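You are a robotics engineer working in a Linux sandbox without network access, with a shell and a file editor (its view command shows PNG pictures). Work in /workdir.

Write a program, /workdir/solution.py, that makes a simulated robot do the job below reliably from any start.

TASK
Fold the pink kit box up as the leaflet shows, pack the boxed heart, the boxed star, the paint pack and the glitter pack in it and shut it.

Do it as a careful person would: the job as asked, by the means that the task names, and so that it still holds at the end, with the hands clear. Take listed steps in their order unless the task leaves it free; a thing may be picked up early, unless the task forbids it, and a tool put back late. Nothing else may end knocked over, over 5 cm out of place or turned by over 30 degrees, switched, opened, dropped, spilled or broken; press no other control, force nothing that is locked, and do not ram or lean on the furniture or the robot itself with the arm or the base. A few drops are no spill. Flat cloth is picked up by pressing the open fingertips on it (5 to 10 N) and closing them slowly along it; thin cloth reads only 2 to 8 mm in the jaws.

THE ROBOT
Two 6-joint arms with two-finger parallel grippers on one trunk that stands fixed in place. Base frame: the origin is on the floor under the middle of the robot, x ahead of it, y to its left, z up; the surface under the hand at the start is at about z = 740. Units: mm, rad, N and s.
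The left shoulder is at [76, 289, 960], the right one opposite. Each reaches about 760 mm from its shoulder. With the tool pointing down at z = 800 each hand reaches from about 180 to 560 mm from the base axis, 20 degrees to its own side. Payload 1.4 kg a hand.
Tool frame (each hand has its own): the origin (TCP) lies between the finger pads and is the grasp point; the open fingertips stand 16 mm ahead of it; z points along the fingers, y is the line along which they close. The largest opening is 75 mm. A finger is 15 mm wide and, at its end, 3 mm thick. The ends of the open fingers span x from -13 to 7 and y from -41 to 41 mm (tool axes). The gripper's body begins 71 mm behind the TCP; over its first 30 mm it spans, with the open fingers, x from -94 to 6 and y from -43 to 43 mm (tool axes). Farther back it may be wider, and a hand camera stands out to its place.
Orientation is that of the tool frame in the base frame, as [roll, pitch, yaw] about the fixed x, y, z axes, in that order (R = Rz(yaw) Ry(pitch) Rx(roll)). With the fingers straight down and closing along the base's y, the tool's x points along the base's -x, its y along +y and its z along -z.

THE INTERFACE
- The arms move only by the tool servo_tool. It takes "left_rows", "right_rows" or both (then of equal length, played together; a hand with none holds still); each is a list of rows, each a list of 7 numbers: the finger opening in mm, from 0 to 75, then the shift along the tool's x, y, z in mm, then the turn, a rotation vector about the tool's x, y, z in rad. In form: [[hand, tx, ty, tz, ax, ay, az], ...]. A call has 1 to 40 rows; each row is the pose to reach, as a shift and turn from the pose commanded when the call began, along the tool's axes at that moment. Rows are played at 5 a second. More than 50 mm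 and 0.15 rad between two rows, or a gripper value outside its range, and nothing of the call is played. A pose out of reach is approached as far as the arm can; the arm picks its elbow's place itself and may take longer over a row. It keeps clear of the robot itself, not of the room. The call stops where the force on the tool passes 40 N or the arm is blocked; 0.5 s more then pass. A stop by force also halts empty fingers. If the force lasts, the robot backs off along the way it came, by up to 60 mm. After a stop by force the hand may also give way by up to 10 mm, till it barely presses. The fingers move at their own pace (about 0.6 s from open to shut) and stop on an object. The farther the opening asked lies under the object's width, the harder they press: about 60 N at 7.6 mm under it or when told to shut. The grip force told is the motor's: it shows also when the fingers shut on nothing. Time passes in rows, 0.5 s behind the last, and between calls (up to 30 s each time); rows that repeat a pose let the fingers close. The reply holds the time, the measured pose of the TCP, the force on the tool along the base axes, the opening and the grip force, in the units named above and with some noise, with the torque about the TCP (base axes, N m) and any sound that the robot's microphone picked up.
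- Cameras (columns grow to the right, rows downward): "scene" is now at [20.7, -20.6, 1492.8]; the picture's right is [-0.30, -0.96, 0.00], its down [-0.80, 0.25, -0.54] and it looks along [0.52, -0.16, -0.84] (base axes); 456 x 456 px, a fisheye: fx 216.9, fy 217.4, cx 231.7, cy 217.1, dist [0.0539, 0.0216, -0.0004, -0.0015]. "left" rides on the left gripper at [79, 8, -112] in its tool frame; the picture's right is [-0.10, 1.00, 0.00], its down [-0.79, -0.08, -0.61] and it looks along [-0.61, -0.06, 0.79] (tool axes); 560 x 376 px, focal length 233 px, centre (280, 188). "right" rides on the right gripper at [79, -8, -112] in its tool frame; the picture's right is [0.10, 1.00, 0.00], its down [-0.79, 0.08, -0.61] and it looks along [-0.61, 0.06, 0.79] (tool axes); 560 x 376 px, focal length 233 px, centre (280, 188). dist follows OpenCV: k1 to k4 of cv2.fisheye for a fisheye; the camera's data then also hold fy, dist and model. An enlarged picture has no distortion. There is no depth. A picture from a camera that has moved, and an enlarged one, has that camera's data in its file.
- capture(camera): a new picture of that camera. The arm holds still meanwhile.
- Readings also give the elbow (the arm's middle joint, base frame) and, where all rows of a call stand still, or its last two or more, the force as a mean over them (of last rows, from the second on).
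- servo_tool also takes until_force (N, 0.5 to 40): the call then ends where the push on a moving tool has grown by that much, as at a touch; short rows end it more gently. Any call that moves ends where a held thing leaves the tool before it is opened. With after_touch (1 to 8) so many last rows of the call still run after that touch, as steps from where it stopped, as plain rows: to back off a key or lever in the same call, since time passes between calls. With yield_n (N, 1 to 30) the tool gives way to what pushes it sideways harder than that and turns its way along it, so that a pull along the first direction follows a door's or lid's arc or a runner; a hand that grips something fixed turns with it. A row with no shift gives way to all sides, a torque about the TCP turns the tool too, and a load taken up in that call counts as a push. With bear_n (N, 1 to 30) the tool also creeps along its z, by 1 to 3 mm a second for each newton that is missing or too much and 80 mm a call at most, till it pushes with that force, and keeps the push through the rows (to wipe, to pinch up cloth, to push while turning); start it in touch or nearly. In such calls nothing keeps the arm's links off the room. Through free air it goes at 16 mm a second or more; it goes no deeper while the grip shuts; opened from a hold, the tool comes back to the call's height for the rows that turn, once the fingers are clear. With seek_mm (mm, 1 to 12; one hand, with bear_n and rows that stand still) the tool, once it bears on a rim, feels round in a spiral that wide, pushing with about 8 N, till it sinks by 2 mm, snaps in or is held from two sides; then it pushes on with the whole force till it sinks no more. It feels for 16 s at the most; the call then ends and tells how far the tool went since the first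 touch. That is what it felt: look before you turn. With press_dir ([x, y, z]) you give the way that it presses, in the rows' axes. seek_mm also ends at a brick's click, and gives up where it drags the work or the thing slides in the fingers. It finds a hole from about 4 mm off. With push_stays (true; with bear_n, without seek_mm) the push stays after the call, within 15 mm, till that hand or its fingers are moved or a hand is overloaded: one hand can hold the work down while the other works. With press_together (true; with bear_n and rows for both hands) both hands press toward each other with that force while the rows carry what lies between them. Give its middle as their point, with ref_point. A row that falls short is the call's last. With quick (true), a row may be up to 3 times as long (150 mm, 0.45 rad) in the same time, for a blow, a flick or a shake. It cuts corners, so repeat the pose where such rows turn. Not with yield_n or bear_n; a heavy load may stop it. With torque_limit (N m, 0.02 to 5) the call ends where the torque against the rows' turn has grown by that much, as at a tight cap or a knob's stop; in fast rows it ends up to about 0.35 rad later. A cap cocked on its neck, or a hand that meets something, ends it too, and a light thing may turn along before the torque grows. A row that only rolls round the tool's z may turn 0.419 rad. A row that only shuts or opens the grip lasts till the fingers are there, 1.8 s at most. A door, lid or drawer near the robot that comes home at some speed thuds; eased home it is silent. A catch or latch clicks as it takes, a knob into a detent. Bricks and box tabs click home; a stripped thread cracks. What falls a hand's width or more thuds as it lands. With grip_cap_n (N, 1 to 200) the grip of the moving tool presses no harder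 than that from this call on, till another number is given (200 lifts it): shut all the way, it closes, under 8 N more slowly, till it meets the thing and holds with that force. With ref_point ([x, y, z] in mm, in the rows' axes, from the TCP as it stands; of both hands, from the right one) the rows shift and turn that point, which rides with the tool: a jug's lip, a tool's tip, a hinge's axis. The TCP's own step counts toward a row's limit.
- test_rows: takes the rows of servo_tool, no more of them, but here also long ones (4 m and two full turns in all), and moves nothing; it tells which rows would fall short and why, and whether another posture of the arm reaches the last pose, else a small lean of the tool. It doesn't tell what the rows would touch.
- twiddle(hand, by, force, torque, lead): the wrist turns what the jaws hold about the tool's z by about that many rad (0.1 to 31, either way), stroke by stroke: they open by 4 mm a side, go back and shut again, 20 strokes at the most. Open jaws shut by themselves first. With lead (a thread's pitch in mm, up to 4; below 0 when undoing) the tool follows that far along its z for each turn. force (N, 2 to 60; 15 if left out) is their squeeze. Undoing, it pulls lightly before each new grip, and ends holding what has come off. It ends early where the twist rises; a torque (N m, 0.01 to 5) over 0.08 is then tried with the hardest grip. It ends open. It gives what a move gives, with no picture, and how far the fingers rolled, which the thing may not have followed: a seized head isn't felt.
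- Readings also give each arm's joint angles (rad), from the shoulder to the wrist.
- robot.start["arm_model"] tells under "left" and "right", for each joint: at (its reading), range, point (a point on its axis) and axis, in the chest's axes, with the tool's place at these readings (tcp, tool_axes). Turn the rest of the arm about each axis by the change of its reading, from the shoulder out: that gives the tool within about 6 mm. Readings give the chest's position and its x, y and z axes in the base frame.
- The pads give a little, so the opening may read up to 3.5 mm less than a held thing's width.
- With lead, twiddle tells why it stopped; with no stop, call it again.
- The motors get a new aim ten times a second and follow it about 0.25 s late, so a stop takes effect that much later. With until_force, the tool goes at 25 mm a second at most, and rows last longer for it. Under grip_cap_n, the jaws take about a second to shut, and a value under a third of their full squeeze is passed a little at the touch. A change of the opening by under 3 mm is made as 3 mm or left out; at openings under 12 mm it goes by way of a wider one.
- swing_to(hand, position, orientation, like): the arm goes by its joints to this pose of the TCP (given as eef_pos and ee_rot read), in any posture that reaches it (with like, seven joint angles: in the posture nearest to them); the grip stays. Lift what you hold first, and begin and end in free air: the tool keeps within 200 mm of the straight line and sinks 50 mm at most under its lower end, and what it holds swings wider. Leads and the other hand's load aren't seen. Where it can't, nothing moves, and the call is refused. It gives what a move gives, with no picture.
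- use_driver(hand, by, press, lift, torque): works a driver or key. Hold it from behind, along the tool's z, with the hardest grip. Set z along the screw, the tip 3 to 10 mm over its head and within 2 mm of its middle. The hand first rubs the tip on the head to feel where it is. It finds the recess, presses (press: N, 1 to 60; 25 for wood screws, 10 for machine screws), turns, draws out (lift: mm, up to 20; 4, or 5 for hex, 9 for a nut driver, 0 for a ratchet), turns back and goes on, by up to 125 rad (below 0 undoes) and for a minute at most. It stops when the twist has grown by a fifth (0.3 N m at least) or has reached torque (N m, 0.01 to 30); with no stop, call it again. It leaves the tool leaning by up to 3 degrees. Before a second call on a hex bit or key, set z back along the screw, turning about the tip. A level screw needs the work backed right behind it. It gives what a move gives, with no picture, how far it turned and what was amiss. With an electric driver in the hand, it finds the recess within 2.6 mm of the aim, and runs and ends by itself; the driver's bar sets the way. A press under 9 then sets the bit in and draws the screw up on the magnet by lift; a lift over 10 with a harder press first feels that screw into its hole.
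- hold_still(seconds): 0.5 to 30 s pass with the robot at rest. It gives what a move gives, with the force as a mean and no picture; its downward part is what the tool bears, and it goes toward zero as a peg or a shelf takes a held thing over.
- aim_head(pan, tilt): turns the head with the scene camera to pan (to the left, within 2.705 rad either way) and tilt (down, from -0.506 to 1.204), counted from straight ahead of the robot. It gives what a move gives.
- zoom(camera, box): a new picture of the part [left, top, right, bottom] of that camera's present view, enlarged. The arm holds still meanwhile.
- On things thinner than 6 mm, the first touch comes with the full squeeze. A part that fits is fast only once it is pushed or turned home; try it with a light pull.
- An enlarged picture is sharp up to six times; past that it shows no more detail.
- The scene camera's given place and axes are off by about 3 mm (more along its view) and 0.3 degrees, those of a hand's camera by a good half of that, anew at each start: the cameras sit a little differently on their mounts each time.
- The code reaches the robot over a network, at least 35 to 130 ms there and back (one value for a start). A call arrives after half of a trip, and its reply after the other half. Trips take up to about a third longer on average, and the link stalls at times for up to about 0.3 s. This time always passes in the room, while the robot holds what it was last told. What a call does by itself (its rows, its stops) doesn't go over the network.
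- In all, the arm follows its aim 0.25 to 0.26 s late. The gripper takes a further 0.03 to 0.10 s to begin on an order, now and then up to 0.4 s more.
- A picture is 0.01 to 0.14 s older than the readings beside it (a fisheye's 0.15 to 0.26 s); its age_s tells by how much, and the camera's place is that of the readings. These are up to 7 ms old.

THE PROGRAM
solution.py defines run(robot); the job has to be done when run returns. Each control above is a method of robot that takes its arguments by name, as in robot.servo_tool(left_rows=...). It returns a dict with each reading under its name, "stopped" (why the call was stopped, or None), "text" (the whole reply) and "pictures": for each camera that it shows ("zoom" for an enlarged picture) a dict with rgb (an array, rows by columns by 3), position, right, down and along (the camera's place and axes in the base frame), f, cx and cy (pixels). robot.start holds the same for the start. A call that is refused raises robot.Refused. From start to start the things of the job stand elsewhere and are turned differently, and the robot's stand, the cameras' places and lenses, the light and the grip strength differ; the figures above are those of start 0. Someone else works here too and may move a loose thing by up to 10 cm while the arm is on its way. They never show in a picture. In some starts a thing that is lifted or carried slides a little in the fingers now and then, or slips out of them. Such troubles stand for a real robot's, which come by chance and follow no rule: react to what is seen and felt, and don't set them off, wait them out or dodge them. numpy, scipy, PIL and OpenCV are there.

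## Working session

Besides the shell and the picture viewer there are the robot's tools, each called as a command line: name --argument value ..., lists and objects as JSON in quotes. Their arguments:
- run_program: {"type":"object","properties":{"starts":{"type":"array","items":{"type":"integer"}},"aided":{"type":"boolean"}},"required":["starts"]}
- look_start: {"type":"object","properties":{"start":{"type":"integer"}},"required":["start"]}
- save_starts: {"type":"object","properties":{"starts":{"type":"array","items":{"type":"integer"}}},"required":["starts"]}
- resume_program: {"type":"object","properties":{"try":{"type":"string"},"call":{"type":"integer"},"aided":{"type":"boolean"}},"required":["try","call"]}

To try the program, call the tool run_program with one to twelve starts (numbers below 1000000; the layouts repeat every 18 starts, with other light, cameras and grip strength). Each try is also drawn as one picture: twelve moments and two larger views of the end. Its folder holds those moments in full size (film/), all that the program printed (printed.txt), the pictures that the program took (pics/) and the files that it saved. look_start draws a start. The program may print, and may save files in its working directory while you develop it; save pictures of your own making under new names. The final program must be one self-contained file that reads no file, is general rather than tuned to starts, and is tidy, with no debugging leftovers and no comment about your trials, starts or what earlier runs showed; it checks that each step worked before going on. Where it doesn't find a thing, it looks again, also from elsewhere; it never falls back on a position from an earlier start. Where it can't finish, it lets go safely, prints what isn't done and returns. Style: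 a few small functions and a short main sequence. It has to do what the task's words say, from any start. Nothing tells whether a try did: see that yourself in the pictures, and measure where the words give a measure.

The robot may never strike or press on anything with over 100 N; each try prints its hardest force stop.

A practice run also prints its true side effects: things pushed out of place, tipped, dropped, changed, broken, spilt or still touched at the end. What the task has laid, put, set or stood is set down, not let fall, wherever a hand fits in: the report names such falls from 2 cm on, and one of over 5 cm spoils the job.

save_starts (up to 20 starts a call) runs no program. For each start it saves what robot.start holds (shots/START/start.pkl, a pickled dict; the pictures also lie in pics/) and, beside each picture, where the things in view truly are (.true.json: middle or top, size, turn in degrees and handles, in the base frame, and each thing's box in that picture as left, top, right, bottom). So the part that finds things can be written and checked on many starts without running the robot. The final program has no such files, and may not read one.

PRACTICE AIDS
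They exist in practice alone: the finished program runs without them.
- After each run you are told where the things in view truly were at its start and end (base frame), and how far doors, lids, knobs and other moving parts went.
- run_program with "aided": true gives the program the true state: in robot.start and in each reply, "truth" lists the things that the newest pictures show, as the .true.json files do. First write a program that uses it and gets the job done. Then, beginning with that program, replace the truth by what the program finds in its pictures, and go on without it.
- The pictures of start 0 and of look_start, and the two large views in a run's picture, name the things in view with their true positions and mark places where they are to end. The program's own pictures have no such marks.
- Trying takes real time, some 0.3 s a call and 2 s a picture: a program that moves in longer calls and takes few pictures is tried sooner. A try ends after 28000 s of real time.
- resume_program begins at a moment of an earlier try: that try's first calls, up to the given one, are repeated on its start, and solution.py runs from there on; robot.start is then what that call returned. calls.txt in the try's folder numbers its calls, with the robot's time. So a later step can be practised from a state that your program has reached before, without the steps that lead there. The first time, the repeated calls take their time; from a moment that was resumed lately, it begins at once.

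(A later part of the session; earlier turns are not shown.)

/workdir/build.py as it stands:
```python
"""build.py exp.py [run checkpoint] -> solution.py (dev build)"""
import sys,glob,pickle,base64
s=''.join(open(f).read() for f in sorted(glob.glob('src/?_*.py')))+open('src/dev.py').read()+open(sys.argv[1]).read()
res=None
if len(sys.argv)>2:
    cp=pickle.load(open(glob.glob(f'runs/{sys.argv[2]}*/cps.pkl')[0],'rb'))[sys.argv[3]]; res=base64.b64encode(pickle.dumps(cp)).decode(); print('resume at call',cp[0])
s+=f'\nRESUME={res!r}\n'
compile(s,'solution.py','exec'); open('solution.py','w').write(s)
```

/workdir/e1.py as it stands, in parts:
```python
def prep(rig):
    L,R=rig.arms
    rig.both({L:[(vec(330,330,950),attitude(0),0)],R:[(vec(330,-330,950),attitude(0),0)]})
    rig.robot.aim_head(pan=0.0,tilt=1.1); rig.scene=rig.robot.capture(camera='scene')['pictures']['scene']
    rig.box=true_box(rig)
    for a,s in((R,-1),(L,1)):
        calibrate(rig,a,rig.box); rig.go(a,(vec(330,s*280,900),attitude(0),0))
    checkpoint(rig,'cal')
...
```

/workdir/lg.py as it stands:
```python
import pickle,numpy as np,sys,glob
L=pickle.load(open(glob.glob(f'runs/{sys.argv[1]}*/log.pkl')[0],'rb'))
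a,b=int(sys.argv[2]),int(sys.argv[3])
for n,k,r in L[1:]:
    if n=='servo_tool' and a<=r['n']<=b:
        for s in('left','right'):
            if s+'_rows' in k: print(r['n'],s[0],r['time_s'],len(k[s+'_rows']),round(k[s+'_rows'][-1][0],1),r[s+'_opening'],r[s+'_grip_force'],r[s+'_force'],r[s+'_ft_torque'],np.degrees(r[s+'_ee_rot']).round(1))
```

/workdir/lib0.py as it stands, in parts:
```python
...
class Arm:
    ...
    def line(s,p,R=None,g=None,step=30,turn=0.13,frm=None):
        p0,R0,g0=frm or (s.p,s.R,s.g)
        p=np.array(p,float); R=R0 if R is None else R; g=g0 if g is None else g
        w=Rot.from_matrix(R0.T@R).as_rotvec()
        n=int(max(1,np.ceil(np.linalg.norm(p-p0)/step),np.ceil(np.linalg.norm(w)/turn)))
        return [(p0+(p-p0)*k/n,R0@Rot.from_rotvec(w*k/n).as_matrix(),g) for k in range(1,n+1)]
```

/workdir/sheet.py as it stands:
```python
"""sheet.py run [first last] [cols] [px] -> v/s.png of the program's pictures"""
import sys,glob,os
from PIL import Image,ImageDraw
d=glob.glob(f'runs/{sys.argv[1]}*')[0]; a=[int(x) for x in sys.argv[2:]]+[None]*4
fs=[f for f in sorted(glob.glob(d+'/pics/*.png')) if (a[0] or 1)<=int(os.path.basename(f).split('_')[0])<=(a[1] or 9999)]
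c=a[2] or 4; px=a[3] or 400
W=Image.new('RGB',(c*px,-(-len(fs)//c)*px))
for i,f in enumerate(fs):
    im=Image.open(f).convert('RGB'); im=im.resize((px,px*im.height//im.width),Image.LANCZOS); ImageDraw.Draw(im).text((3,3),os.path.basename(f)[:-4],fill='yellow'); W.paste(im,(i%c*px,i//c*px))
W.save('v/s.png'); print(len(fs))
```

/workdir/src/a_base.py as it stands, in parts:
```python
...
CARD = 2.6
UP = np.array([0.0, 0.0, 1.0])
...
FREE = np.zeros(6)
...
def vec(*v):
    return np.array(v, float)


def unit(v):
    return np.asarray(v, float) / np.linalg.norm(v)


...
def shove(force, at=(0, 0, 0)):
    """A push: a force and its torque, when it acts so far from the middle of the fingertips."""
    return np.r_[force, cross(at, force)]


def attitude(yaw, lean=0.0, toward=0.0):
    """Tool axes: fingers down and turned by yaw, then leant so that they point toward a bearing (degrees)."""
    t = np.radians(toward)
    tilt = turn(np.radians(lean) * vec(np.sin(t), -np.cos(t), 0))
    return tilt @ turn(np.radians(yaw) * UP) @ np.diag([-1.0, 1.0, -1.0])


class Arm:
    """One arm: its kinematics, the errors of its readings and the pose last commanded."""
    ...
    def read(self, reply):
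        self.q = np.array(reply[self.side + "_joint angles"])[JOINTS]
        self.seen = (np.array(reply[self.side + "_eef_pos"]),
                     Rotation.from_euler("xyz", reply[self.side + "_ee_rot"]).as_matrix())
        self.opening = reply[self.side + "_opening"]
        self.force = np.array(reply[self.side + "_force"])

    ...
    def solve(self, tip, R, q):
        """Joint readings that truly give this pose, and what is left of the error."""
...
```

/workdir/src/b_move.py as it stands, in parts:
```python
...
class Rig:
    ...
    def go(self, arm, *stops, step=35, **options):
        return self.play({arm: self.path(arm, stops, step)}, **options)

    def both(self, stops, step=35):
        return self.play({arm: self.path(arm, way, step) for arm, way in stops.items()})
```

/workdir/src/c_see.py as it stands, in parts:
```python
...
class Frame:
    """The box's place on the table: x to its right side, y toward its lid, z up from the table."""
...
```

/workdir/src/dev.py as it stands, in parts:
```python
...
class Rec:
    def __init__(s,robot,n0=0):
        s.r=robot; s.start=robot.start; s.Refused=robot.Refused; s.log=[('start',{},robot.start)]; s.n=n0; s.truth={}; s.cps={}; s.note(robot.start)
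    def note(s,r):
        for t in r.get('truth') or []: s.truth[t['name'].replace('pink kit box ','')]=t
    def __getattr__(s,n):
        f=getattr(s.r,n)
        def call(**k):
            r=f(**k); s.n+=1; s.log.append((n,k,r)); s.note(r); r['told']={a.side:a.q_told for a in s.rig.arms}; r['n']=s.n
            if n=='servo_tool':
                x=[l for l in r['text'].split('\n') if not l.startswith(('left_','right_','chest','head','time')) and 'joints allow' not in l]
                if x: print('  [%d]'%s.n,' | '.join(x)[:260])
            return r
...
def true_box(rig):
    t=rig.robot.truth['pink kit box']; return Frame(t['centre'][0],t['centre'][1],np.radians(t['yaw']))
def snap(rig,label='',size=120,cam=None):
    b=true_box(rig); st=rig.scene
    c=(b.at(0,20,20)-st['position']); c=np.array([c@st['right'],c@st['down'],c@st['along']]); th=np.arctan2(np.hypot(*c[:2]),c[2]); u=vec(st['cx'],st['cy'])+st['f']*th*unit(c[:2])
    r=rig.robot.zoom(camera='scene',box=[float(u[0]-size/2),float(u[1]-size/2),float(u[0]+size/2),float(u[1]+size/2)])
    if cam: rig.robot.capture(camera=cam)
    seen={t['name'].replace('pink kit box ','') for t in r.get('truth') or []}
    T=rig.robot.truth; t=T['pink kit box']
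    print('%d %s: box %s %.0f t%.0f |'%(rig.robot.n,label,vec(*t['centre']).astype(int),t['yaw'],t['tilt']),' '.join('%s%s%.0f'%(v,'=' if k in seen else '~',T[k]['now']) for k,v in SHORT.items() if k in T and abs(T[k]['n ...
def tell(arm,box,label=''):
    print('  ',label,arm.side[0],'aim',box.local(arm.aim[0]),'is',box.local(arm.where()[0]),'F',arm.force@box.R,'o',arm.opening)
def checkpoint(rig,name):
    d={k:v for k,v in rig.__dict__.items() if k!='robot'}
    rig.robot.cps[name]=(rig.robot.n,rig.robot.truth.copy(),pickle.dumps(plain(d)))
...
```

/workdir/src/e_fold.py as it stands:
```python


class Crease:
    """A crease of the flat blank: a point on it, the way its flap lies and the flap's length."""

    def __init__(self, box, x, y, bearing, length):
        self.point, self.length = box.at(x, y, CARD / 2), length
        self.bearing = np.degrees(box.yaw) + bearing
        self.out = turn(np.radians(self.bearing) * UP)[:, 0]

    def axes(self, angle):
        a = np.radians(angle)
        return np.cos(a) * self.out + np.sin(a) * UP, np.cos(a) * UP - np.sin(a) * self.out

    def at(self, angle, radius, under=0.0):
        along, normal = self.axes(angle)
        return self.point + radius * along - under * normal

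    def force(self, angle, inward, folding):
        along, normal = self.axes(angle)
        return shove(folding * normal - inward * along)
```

View /workdir/v/s.png

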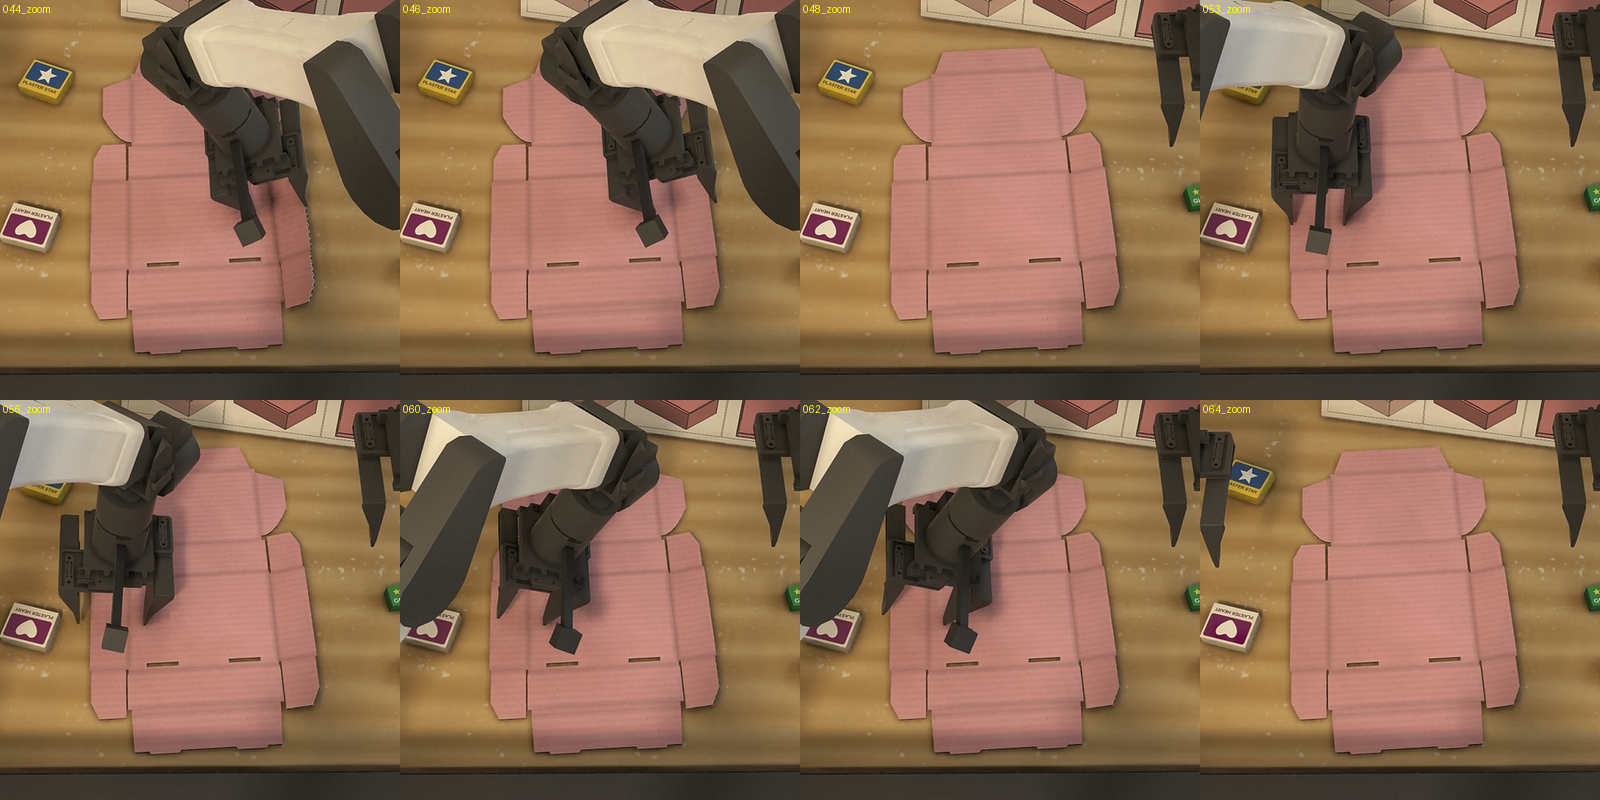

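```bash
cd /workdir
python3 - <<'E'
s=open('src/a_base.py').read()
s=s.replace('''        self.force = np.array(reply[self.side + "_force"])''','''        self.squeeze = reply[self.side + "_grip_force"]
        self.force = np.array(reply[self.side + "_force"])''')
open('src/a_base.py','w').write(s)
E
cat >> src/e_fold.py <<'E'


def pin(rig, arm, point, away, force=14):
    """Holds the card down with the shut fingertips; the hand leans away to a bearing."""
    R = attitude(30 if arm is rig.right else -30, 25, away + 180)
    rig.go(arm, (point + 70 * UP, R, 0, FREE))
    rig.go(arm, (point,), (None, None, None, shove(-force * UP)), step=18)


def unpin(rig, arm):
    rig.go(arm, (None, None, None, FREE), (arm.aim[0] + 80 * UP,))


def pry(rig, arm, crease, yaw, rise=42, press=27, squeeze=13):
    """One fingertip pins the card behind the crease; the other's pad takes the flap's edge and rolls it up."""
    def straddle(behind, roll, opening, ask, push):
        half = (opening / 2 + 1.5) * crease.axes(roll)[0]
        tip = crease.at(0, -behind, -CARD / 2) + half
        return tip, attitude(yaw, roll, crease.bearing), ask, shove(-push * UP, -half * (roll > -2))

    behind = min(24, 69 - crease.length)
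    span = behind + crease.length - 1.5
    tip, R = straddle(behind, -3, span + 7, 0, 0)[:2]
    rig.go(arm, (tip + 60 * UP, R, span + 7, FREE), (tip + 10 * UP,), grip_cap_n=squeeze)
    rig.go(arm, (tip, R, None, shove(-8 * UP)), (None, None, span), (None,), step=5)
    print('seat', arm.opening, arm.squeeze)
    rig.go(arm, (None, None, None, shove(-press * UP)), (None, None, span - 8), (None,), (None,))
    print('bite', arm.opening, arm.squeeze)
    behind += max(0, arm.opening - span + 8) - 8
    way = []
    for a in range(0, rise + 1, 3):
        d = crease.at(a, crease.length) - crease.at(0, -behind, -CARD / 2)
        opening = np.linalg.norm(d) - 1.5
        way.append(straddle(behind, np.degrees(np.arcsin(unit(d)[2])), opening, opening - 9, press))
    rig.go(arm, *way)
    held = arm.squeeze > 4 and arm.opening > opening - 7
    print('rolled', round(opening, 1), arm.opening, arm.squeeze)
    rig.go(arm, (None, None, 75), (None, None, None, FREE), (arm.aim[0] + 50 * UP,), grip_cap_n=200)
    return held


def lay_over(rig, arm, crease, yaw, upto=170, force=5):
    """Gets a fingertip under a lifted flap and lays the flap over."""
    toward, radius = crease.bearing + 180, 0.65 * crease.length
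    R = attitude(yaw, 45, toward)
    rig.go(arm, (crease.at(0, crease.length + 18, -50), R, 0, FREE))
    rig.go(arm, (crease.at(0, crease.length + 16, -1), R, 0, shove(-1.5 * UP)), (crease.at(0, crease.length - 8, -1),), step=10)
    way = [(crease.at(a, radius, 4), attitude(yaw, np.interp(a, [40, 150], [45, 15]), toward), 0,
            crease.force(a, 0.5, min(force, a / 10))) for a in range(20, upto + 1, 10)]
    rig.go(arm, *way, step=10)
    tell(arm, rig.box); snap(rig, 'over')
    rig.go(arm, (None, None, None, crease.force(upto, 0, 10)))
    tell(arm, rig.box); snap(rig, 'pressed')
    rig.go(arm, *[(crease.at(a, 0.7 * crease.length, 4), None, 0, FREE) for a in (150, 125, 100, 75)],
           (crease.at(70, crease.length + 25, 10),), step=15)
E
cat > e3.py <<'E'
def experiment(rig):
    L,R=rig.arms; b=rig.box; y0=np.degrees(b.yaw)+90
    for arm,other,s in((R,L,1),(L,R,-1)):
        c=Crease(b,s*86.5,0,90-90*s,45)
        print(pry(rig,arm,c,y0)); rig.go(arm,(b.at(s*170,0,90),attitude(y0))); snap(rig,'pried')
        pin(rig,other,b.at(-s*20,0,CARD),y0+s*90)
        lay_over(rig,arm,c,y0); unpin(rig,other)
        rig.both({L:[(b.at(-220,0,130),attitude(0))],R:[(b.at(220,0,130),attitude(0))]}); snap(rig,'rest')
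        checkpoint(rig,'side%d'%s)
E
python3 build.py e3.py 005 cal
```

```text
resume at call 29
```

resume_program --try "005_start8" --call 29 --aided true

```text
start 8: the program ran to its end; ended at 122 s after 38 calls; force stops 1, the hardest at 40 N; side effects: none; picture: runs/018_start8/film.png
truly, at the start (base frame, mm): pink kit box middle [373.0, 9.0, 741.0], turned -87.0 degrees; boxed heart middle [361.0, 209.0, 748.0], turned 75.0 degrees; pink kit box inside top [375.0, 9.0, 743.0], turned -87.0 degrees; boxed star middle [572.0, 210.0, 748.0], turned -112.0 degrees; paint pack middle [297.0, -260.0, 748.0], turned 64.0 degrees; glitter pack middle [399.0, -236.0, 748.0], turned -81.0 degrees; pink kit box right front ear middle [292.0, -105.0, 741.0], turned to -0.0 degrees (shut 90.0, open 0.0); pink kit box right side middle [379.0, -100.0, 741.0], turned to 0.0 degrees (shut 90.0, open 0.0); pink kit box front wall middle [289.0, 4.0, 741.0], turned to -0.0 degrees (shut 90.0, open 0.0); pink kit box wall top middle [263.0, 3.0, 741.0], turned to -0.0 degrees (shut 90.0, open 0.0); pink kit box inner wall middle [238.0, 2.0, 741.0], turned to 0.0 degrees (shut 90.0, open 0.0); pink kit box right back ear middle [463.0, -96.0, 741.0], turned to 0.0 degrees (shut 90.0, open 0.0); pink kit box back wall middle [458.0, 13.0, 741.0], turned to -0.0 degrees (shut 90.0, open 0.0); pink kit box right lid wing middle [544.0, -81.0, 741.0], turned to 0.0 degrees (shut 90.0, open 0.0); pink kit box left front ear middle [281.0, 113.0, 741.0], turned to -0.0 degrees (shut 90.0, open 0.0); pink kit box left side middle [368.0, 118.0, 741.0], turned to 0.0 degrees (shut 90.0, open 0.0)
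truly, at the end (base frame, mm): pink kit box middle [376.0, -1.0, 741.0], turned -87.0 degrees; boxed heart middle [361.0, 209.0, 748.0], turned 75.0 degrees; pink kit box inside top [378.0, -1.0, 743.0], turned -87.0 degrees; boxed star middle [572.0, 210.0, 748.0], turned -112.0 degrees; paint pack middle [297.0, -260.0, 748.0], turned 64.0 degrees; glitter pack middle [399.0, -236.0, 748.0], turned -81.0 degrees; pink kit box right side middle [381.0, -93.0, 764.0], turned to 76.4 degrees (shut 90.0, open 0.0); pink kit box right front ear middle [294.0, -98.0, 763.0], turned to -2.7 degrees (shut 90.0, open 0.0); pink kit box right back ear middle [464.0, -90.0, 763.0], turned to -2.6 degrees (shut 90.0, open 0.0); pink kit box left side middle [371.0, 108.0, 742.0], turned to 0.3 degrees (shut 90.0, open 0.0); pink kit box left back ear middle [455.0, 112.0, 742.0], turned to 0.4 degrees (shut 90.0, open 0.0); pink kit box left front ear middle [284.0, 103.0, 742.0], turned to 0.4 degrees (shut 90.0, open 0.0); pink kit box right lid wing middle [547.0, -92.0, 742.0], turned to 0.0 degrees (shut 90.0, open 0.0); pink kit box left lid wing middle [537.0, 105.0, 742.0], turned to 0.1 degrees (shut 90.0, open 0.0); pink kit box front wall middle [292.0, -5.0, 742.0], turned to 0.1 degrees (shut 90.0, open 0.0); pink kit box back wall middle [460.0, 3.0, 742.0], turned to 0.0 degrees (shut 90.0, open 0.0)
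truly, parts that move: pink kit box right front ear turns from 90 (shut) to 0 (open) degrees: -0 at the start, -14.4 to -0 on the way, -2.7 at the end; pink kit box right side turns from 90 (shut) to 0 (open) degrees: 0 at the start, 0 to 141.7 on the way, 76.4 at the end; pink kit box front wall turns from 90 (shut) to 0 (open) degrees: -0 at the start, -0 to 0.1 on the way, 0.1 at the end; pink kit box wall top turns from 90 (shut) to 0 (open) degrees: -0 at the start, -0 to -0 on the way, -0 at the end; pink kit box inner wall turns from 90 (shut) to 0 (open) degrees: 0 at the start, 0 to 0 on the way, -0 at the end; pink kit box right back ear turns from 90 (shut) to 0 (open) degrees: 0 at the start, -14.4 to 0.1 on the way, -2.6 at the end; pink kit box back wall turns from 90 (shut) to 0 (open) degrees: -0 at the start, -0.1 to 0.2 on the way, 0 at the end; pink kit box right lid wing turns from 90 (shut) to 0 (open) degrees: 0 at the start, 0 to 0 on the way, 0 at the end
seat 66.8 1.8
bite 65.5 9.6
rolled 61.0 58.1 9.3
True
36 pried: box [373   6 741] -87 t0 | RS=18
  [40] stops so far: 1, the hardest at 40 N | stopped in row 8 (right hand): the force on the tool passed its limit at 40 N (the readings are from after the stop); the commanded pose is now the measured one
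  [41] stops so far: 1, the hardest at 40 N
    r aim [58.4 -0.  10.3] is [64.4  1.2 20. ] F [ 4.5 -2.6 11.6] o 0.0
42 over: box [372  16 741] -88 t0 | RS=137 RF=-6 RB=-5
  [43] stops so far: 1, the hardest at 40 N
    r aim [58.4 -0.  10.3] is [62.5  1.1 19.2] F [ 4.2 -0.1 15.5] o 0.2
44 pressed: box [372  16 741] -88 t0 | RS=142 RF=-14 RB=-14
  [45] stops so far: 1, the hardest at 40 N
  [46] stops so far: 1, the hardest at 40 N
  [47] stops so far: 1, the hardest at 40 N
48 rest: box [372  16 741] -88 t0 | RS=77 RF=-3 RB=-3
  [49] stops so far: 1, the hardest at 40 N
  [50] stops so far: 1, the hardest at 40 N
seat 68.0 0.1
  [51] stops so far: 1, the hardest at 40 N
bite 58.5 0.2
  [52] stops so far: 1, the hardest at 40 N
rolled 55.7 47.9 0.0
  [53] stops so far: 1, the hardest at 40 N
False
  [54] stops so far: 1, the hardest at 40 N
55 pried: box [376  -1 741] -87 t0 | RS=76 RF=-3 RB=-3
  [56] stops so far: 1, the hardest at 40 N
  [57] stops so far: 1, the hardest at 40 N
  [58] stops so far: 1, the hardest at 40 N
  [59] stops so far: 1, the hardest at 40 N
  [60] stops so far: 1, the hardest at 40 N
    l aim [-58.4  -0.   10.3] is [-34.   21.2  44.1] F [-1.1 -0.1  0.5] o 0.0
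61 over: box [376  -1 741] -87 t0 | RS=76 RF=-3 RB=-3
  [62] stops so far: 1, the hardest at 40 N
    l aim [-58.4  -0.   10.3] is [-34.1  17.8  34.9] F [-1.1 -1.8  2. ] o 0.0
63 pressed: box [376  -1 741] -87 t0 | RS=76 RF=-3 RB=-3
  [64] stops so far: 1, the hardest at 40 N
  [65] stops so far: 1, the hardest at 40 N
  [66] stops so far: 1, the hardest at 40 N
67 rest: box [376  -1 741] -87 t0 | RS=76 RF=-3 RB=-3
cps {'side1': 48, 'side-1': 67}
```

```bash
cd /workdir && sed -i "s/and 'joints allow' not in l\]/and 'joints allow' not in l and 'stops so far' not in l]/" src/dev.py && python3 lg.py 018 37 47; python3 sheet.py 018 1 999 4 400
```

```text
37 l 66.8 8 0.0 0.0 43.4 [-2.3, 1.9, -0.1] [0.04, 0.01, 0.03] [-155.8   14.2  155.5]
38 l 69.1 8 0.0 0.0 43.9 [1.5, 0.7, 17.1] [0.08, 0.08, -0.03] [-156.6   13.7  155.2]
39 r 71.2 7 0.0 0.0 42.7 [2.1, 0.2, 0.5] [-0.04, 0.05, -0.01] [ 135.2    5.  -172.5]
40 r 73.9 8 0.0 0.0 0.1 [-1.0, -0.4, 0.7] [0.05, 0.05, 0.01] [ 135.4    5.1 -173.2]
41 r 78.1 17 0.0 0.0 0.3 [-2.4, -4.6, 11.6] [0.07, -0.01, 0.02] [ 165.5    1.6 -171.4]
43 r 79.3 2 0.0 0.2 0.2 [0.1, -4.2, 15.5] [0.02, 0.02, 0.03] [ 165.5    1.6 -171.5]
45 r 81.9 9 0.0 0.0 0.1 [-1.2, -0.1, -1.2] [0.03, -0.04, 0.0] [ 166.1    1.1 -171.5]
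46 l 84.0 7 0.0 0.0 43.9 [2.0, -1.3, -0.5] [-0.01, -0.06, 0.0] [-149.4   21.   157.5]
47 l 86.0 6 0.0 0.0 43.7 [0.5, -0.7, -1.2] [-0.03, 0.01, 0.0] [-168.7    4.6 -176.8]
47 r 86.0 6 0.0 0.0 0.0 [0.7, 0.6, 0.1] [0.02, -0.02, 0.01] [-1.792e+02 -1.000e-01 -1.742e+02]
8
```

View /workdir/v/s.png

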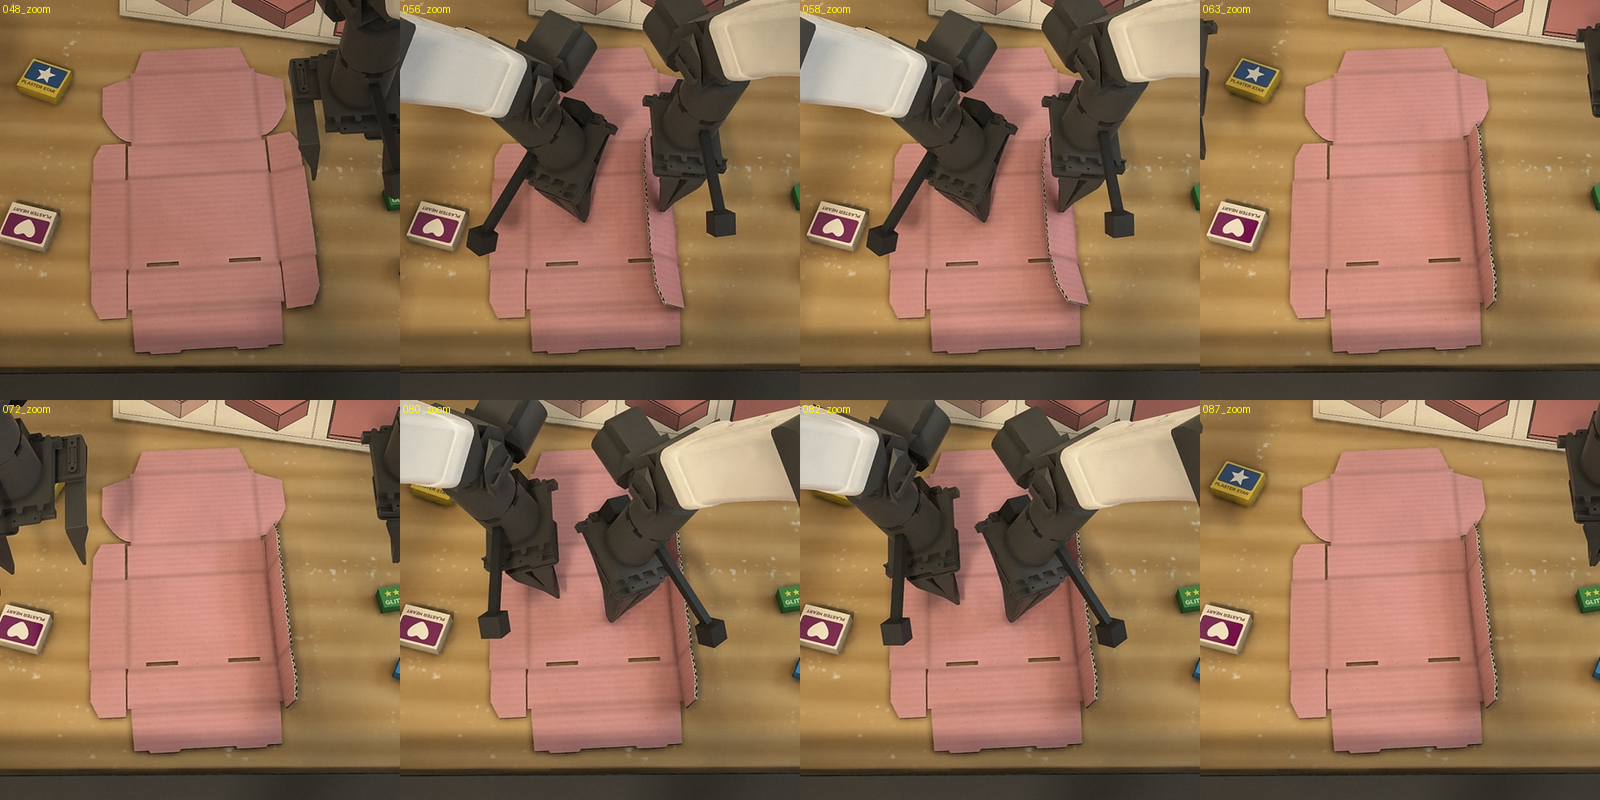

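```bash
cd /workdir && ls runs/018_start8/film; python3 -c "
from PIL import Image
im=Image.open('runs/018_start8/film.png'); print(im.size)"
```

```text
00_41s.png
01_46s.png
02_56s.png
03_63s.png
04_69s.png
05_78s.png
06_90s.png
07_97s.png
08_103s.png
09_110s.png
10_118s.png
11_122s.png
(1280, 1000)
```

View /workdir/runs/018_start8/film.png

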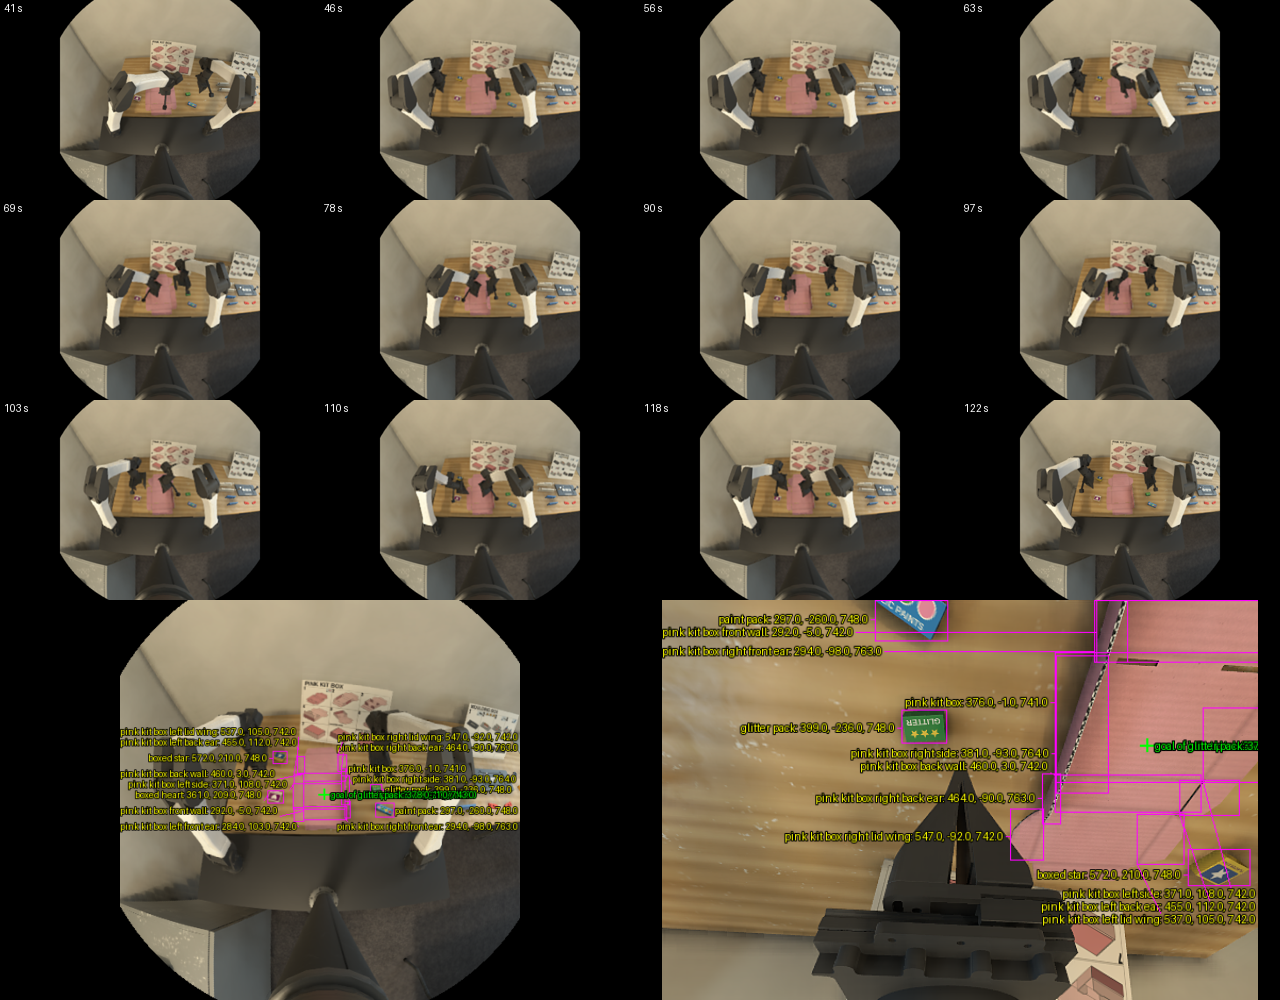

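```bash
cd /workdir && cat rect.py; python3 - <<'E'
import json
for s in range(18):
    T={t['name']:t for f in('scene','left','right') for t in json.load(open(f'shots/{s}/pics/000_{f}.true.json'))['things']}
    b=T.get('pink kit box')
    print(s,b and (b['centre'][:2],b['yaw']),[(n[:7],[int(v) for v in T[n]['centre'][:2]]) for n in('boxed heart','boxed star','paint pack','glitter pack') if n in T])
E
```

```text
import numpy as np, cv2, pickle
def proj(p,X):
    d=X-p['position']; c=np.stack([d@p['right'],d@p['down'],d@p['along']],-1)
    return np.stack([p['cx']+p['f']*c[...,0]/c[...,2],p['cy']+p['f']*c[...,1]/c[...,2]],-1)
def rect(p,c,yaw,z=743,xr=(-150,150),yr=(-180,280),s=3):
    xs=np.arange(xr[0]*s,xr[1]*s)/s; ys=np.arange(yr[1]*s,yr[0]*s,-1)/s
    X,Y=np.meshgrid(xs,ys); ca,sa=np.cos(yaw),np.sin(yaw)
    P=np.stack([c[0]+ca*X-sa*Y,c[1]+sa*X+ca*Y,np.full_like(X,z)],-1)
    uv=(proj(p,P)-0.5).astype(np.float32)
    return cv2.remap(p['rgb'],uv[...,0],uv[...,1],cv2.INTER_CUBIC)
if __name__=='__main__':
    log=pickle.load(open('runs/003_start8/log.pkl','rb'))
    out=None
    for r in log[1:7]:
        im=rect(r['pictures']['zoom'],(373,9),np.radians(-87.2))
        if out is None: out=im
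        else:
            m=cv2.erode((im.max(2)>0).astype(np.uint8),np.ones((9,9)))>0; out[m]=im[m]
    np.save('v/blank.npy',out)
    o=out.copy()
    for x in range(-150,151,50): cv2.putText(o,str(x),((x+150)*3,15),0,0.5,(255,255,255)); cv2.line(o,((x+150)*3,0),((x+150)*3,25),(255,255,255))
    for y in range(-150,280,50): cv2.putText(o,str(y),(0,(280-y)*3),0,0.5,(255,255,255)); cv2.line(o,(0,(280-y)*3),(25,(280-y)*3),(255,255,255))
    cv2.imwrite('v/a.png',o[...,::-1])
    lab=cv2.cvtColor(cv2.GaussianBlur(out,(5,5),0),cv2.COLOR_RGB2LAB).astype(int)
    m=((lab[...,1]-128)-0.6*(lab[...,2]-128)>2).astype(np.uint8)
    cs,h=cv2.findContours(m,cv2.RETR_CCOMP,cv2.CHAIN_APPROX_NONE)
    for c in sorted(cs,key=cv2.contourArea)[::-1][:5]:
        a=cv2.approxPolyDP(c,2.5,True)[:,0]
        print([(round(float(u/3-150),1),round(float(280-v/3),1)) for u,v in a])
0 ([411.0, 4.0], 71.0) [('boxed h', [322, 235]), ('boxed s', [510, 234]), ('paint p', [509, -190]), ('glitter', [289, -423])]
1 ([414.0, -51.0], 54.0) [('boxed h', [556, 202]), ('boxed s', [399, 227]), ('paint p', [433, -296]), ('glitter', [567, -229])]
2 ([438.0, -60.0], -93.0) [('boxed h', [400, 140]), ('boxed s', [581, 243]), ('paint p', [323, -294]), ('glitter', [513, -271])]
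3 ([470.0, 31.0], -100.0) [('boxed h', [357, 209]), ('boxed s', [522, 324]), ('paint p', [374, -143]), ('glitter', [480, -254])]
4 ([358.0, -7.0], -111.0) [('boxed h', [407, 271]), ('boxed s', [493, 189]), ('paint p', [323, -271]), ('glitter', [476, -257])]
5 ([397.0, 1.0], -113.0) [('boxed h', [320, 213]), ('boxed s', [518, 233]), ('paint p', [404, -342]), ('glitter', [447, -269])]
6 ([460.0, -73.0], -88.0) [('boxed h', [310, 177]), ('boxed s', [546, 181]), ('paint p', [542, -310]), ('glitter', [516, -237])]
7 ([349.0, 5.0], -72.0) [('boxed h', [342, 224]), ('boxed s', [548, 237]), ('paint p', [495, -176]), ('glitter', [409, -179])]
8 ([373.0, 9.0], -87.0) [('boxed h', [361, 209]), ('boxed s', [572, 210]), ('paint p', [297, -260]), ('glitter', [399, -236])]
9 ([346.0, -91.0], -84.0) [('boxed h', [474, 109]), ('boxed s', [569, 128]), ('paint p', [273, -337]), ('glitter', [379, -300])]
10 ([293.0, 33.0], -98.0) [('boxed h', [428, 360]), ('boxed s', [472, 227]), ('paint p', [313, -188]), ('glitter', [545, -152])]
11 ([408.0, -2.0], -127.0) [('boxed h', [246, 257]), ('boxed s', [471, 282]), ('paint p', [491, -351]), ('glitter', [348, -369])]
12 ([466.0, 39.0], -89.0) [('boxed h', [454, 389]), ('boxed s', [502, 263]), ('paint p', [328, -167]), ('glitter', [511, -140])]
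13 ([391.0, 108.0], 120.0) [('boxed h', [399, 367]), ('boxed s', [584, 267]), ('paint p', [283, -165]), ('glitter', [544, -48])]
14 ([401.0, 88.0], 73.0) [('boxed h', [306, 333]), ('boxed s', [457, 259]), ('paint p', [361, -163]), ('glitter', [506, -153])]
15 ([451.0, 178.0], -69.0) [('boxed h', [317, 328]), ('boxed s', [529, 428]), ('paint p', [322, -116]), ('glitter', [491, -28])]
16 ([409.0, 42.0], -105.0) [('boxed h', [553, 238]), ('boxed s', [434, 252]), ('paint p', [598, -223]), ('glitter', [496, -169])]
17 ([426.0, 76.0], -97.0) [('boxed h', [515, 393]), ('boxed s', [603, 285]), ('paint p', [332, -235]), ('glitter', [459, -212])]
```

```bash
cd /workdir && cat > top.py <<'E'
import numpy as np,cv2,pickle,sys
def fish(p,X):
    d=X-np.array(p['position']); c=np.stack([d@np.array(p[k]) for k in('right','down','along')],-1)
    r=np.hypot(c[...,0],c[...,1]); th=np.arctan2(r,c[...,2]); k=p['dist']; td=th*(1+k[0]*th**2+k[1]*th**4+k[2]*th**6+k[3]*th**8)
    return np.stack([p['cx']+p['f']*td*c[...,0]/r,p['cy']+p['fy']*td*c[...,1]/r],-1)
if __name__=='__main__':
    ims=[]
    for s in range(18):
        p=pickle.load(open(f'shots/{s}/start.pkl','rb'))['pictures']['scene']
        X,Y=np.meshgrid(np.arange(900,50,-3.),np.arange(500,-500,-3.),indexing='ij')
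        uv=(fish(p,np.stack([X,Y,X*0+740],-1))-0.5).astype(np.float32)
        im=cv2.remap(p['rgb'],uv[...,0],uv[...,1],cv2.INTER_CUBIC)
        for x in(200,400,600,800): cv2.line(im,(0,(900-x)//3),(12,(900-x)//3),(255,255,0)); cv2.line(im,(160,(900-x)//3),(172,(900-x)//3),(255,255,0))
        cv2.putText(im,str(s),(15,20),0,0.7,(255,255,0),2); ims.append(im)
    ims+=[im*0]*2
    cv2.imwrite('v/s.png',np.vstack([np.hstack(ims[i:i+5]) for i in range(0,20,5)])[...,::-1])
E
python3 top.py
```

```text
(no output)
```

View /workdir/v/s.png

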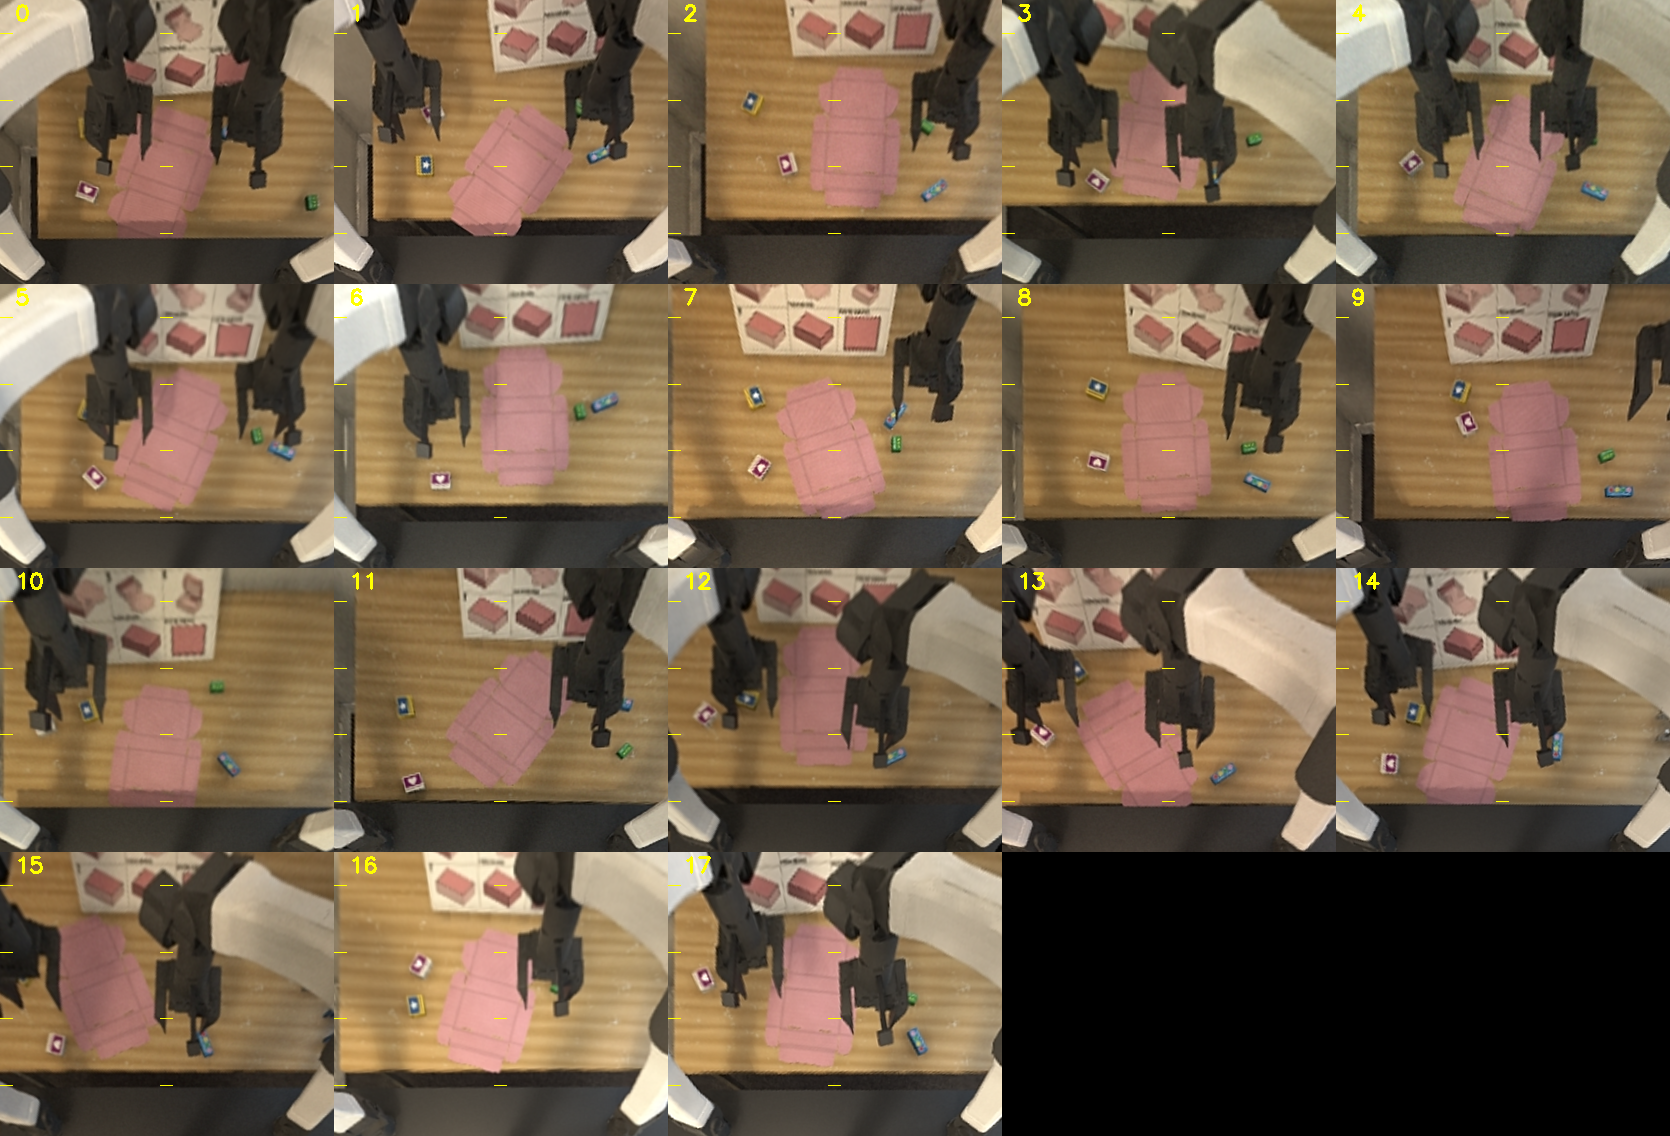

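```bash
cd /workdir && cat > lib.py <<'E'
import glob,pickle
for f in sorted(glob.glob('/workdir/src/?_*.py')): exec(compile(open(f).read(),f,'exec'))
np.set_printoptions(precision=1, suppress=True, linewidth=170)
def start(s): return pickle.load(open(f'/workdir/shots/{s}/start.pkl','rb'))
def log(r): return pickle.load(open(glob.glob(f'/workdir/runs/{r}*/log.pkl')[0],'rb'))
E
python3 - <<'E'
exec(open('lib.py').read())
A=Arm(start(8),'right')
print(A.points, A.limits)
for z in(0,30,60,120,200):
    row=[]
    for lean in(-30,-20,-10,0,10,20,30,45,60):
        q=A.q; ok=[]
        for r in list(range(300,800,5)):
            q,m=A.solve(vec(60+r,-300,740+z),attitude(0,lean,0),q)
            if m<1: ok.append(r)
        q=A.q
        for r in list(range(300,50,-5)):
            q,m=A.solve(vec(60+r,-300,740+z),attitude(0,lean,0),q)
            if m<1: ok.append(r)
        row.append('%d:%s-%s'%(lean,min(ok,default='x'),max(ok,default='x')))
    print(z,*row)
E
```

```text
[[  60.  -300.2  919.1]
 [  77.9 -291.3  960. ]
 [ 110.7 -274.9 1221.4]
 [ 335.8 -162.7 1241.4]
 [ 371.2 -145.  1167.5]
 [ 335.8 -162.4 1132.1]] [[-2.6  3. ]
 [-1.5  2.1]
 [ 0.   3.1]
 [-1.5  1.5]
 [ 0.   3.1]
 [-2.1  2.1]]
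0 -30:55-340 -20:55-395 -10:55-445 0:60-490 10:100-535 20:150-580 30:195-625 45:260-685 60:350-730
30 -30:55-330 -20:55-385 -10:55-440 0:55-485 10:75-530 20:125-575 30:180-620 45:260-685 60:310-735
60 -30:55-320 -20:55-375 -10:55-430 0:55-480 10:55-525 20:55-570 30:130-615 45:240-680 60:310-735
120 -30:55-275 -20:55-340 -10:55-400 0:55-460 10:55-510 20:55-555 30:65-605 45:140-670 60:275-730
200 -30:x-x -20:55-225 -10:55-320 0:55-400 10:55-470 20:55-525 30:55-570 45:85-645 60:175-715
```

```bash
cd /workdir
python3 - <<'E'
s=open('src/e_fold.py').read()
a=s.index('def lay_over'); 
s=s[:a]+'''def lay_over(rig, arm, crease, yaw, upto=140, force=5):
    """Gets a fingertip under a lifted flap and lays the flap over."""
    toward, radius = crease.bearing + 180, 0.65 * crease.length
    R = attitude(yaw, 45, toward)
    rig.go(arm, (crease.at(0, crease.length + 18, -50), R, 0, FREE))
    rig.go(arm, (crease.at(0, crease.length + 16, -5),), step=15)
    tell(arm, rig.box, 'low')
    way = [(crease.at(0, crease.length - 4, -5),)]
    way += [(crease.at(a, radius, 4), attitude(yaw, np.interp(a, [40, 150], [45, 15]), toward), 0,
             crease.force(a, 0.5, min(force, a / 10))) for a in range(30, upto + 1, 10)]
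    rig.go(arm, *way, step=10)
    tell(arm, rig.box); snap(rig, 'over')
    if rig.wait: rig.robot.hold_still(seconds=rig.wait); snap(rig, 'waited')
    rig.go(arm, *[(crease.at(a, 0.7 * crease.length, 4), None, 0, FREE) for a in range(upto - 20, 50, -20)],
           (crease.at(55, crease.length + 25, 10),), step=15)


def fold_ear(rig, arm, box, sx, sy, upto=145):
    """Takes a standing ear by its faces and swings it in, well past square."""
    def swung(angle, opening, height=27, out=0):
        a = np.radians(angle)
        tip = box.at(sx * (86.5 + out - 38 * np.sin(a)), sy * (58.5 + 38 * np.cos(a)), height)
        yaw = np.degrees(box.yaw) + 90 + sx * (90 - sy * (90 - angle))
        ahead = np.degrees(np.arctan2(*(tip - arm.points[0])[1::-1]))
        return tip, attitude(np.clip(yaw, ahead - 111, ahead + 111)), opening, FREE

    rig.go(arm, swung(0, 44, 90, 5), grip_cap_n=12)
    rig.go(arm, swung(0, 44, 27, 5), swung(12, 20, out=2), swung(25, 0), (None,), (None,), step=15)
    print('ear', arm.opening, arm.squeeze)
    rig.go(arm, *[swung(a, 0) for a in range(35, upto + 1, 10)])
    tell(arm, box); snap(rig, 'swung')
    rig.go(arm, *[swung(a, 0) for a in range(upto - 15, 85, -15)], swung(85, 30), (None,), swung(85, 30, 90), grip_cap_n=200)
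'''
open('src/e_fold.py','w').write(s)
s=open('src/dev.py').read()
s=s.replace("return Frame(t['centre'][0],t['centre'][1],np.radians(t['yaw']))","""y=np.radians(t['yaw']); ys=[y]
    for n,v in rig.robot.truth.items():
        if n in('front wall','back wall','left side','right side') and n in rig.robot.fresh:
            a=np.arctan2(v['axis'][1],v['axis'][0]); ys.append(y+(a-y+np.pi/4)%(np.pi/2)-np.pi/4)
    return Frame(t['centre'][0],t['centre'][1],np.mean(ys))""")
s=s.replace("    def note(s,r):\n","    def note(s,r):\n        if r.get('truth'): s.fresh={t['name'].replace('pink kit box ','') for t in r['truth']}\n")
s=s.replace("    seen={t['name']","    rig.box=true_box(rig)\n    seen={t['name']")
s=s.replace("s.cps={}; s.note","s.cps={}; s.fresh=set(); s.note")
s+='''def park(rig,label='park'):
    rig.both({a:[(vec(*a.aim[0][:2],max(a.aim[0][2],840)),None,None,FREE),(vec(330,s*240,890),attitude(0))] for a,s in zip(rig.arms,(1,-1))}); snap(rig,label)
'''
open('src/dev.py','w').write(s)
E
cat > e3.py <<'E'
def experiment(rig):
    L,R=rig.arms
    for arm,other,s in((R,L,1),(L,R,-1)):
        rig.wait=30 if s<0 else 0
        b=rig.box; y0=np.degrees(b.yaw)+90
        print(pry(rig,arm,Crease(b,s*86.5,0,90-90*s,45),y0)); park(rig,'pried'); b=rig.box
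        pin(rig,other,b.at(-s*20,0,CARD),y0+s*90,20)
        lay_over(rig,arm,Crease(b,s*86.5,0,90-90*s,45),y0); park(rig)
    checkpoint(rig,'sides')
    for arm,other,s in((R,L,1),(L,R,-1)):
        for sy in(-1,1):
            b=rig.box; y0=np.degrees(b.yaw)+90
            pin(rig,other,b.at(-s*40,-sy*40,CARD),y0+s*90)
            fold_ear(rig,arm,b,s,sy); park(rig)
    checkpoint(rig,'ears')
E
python3 build.py e3.py 005 cal
```

```text
resume at call 29
```

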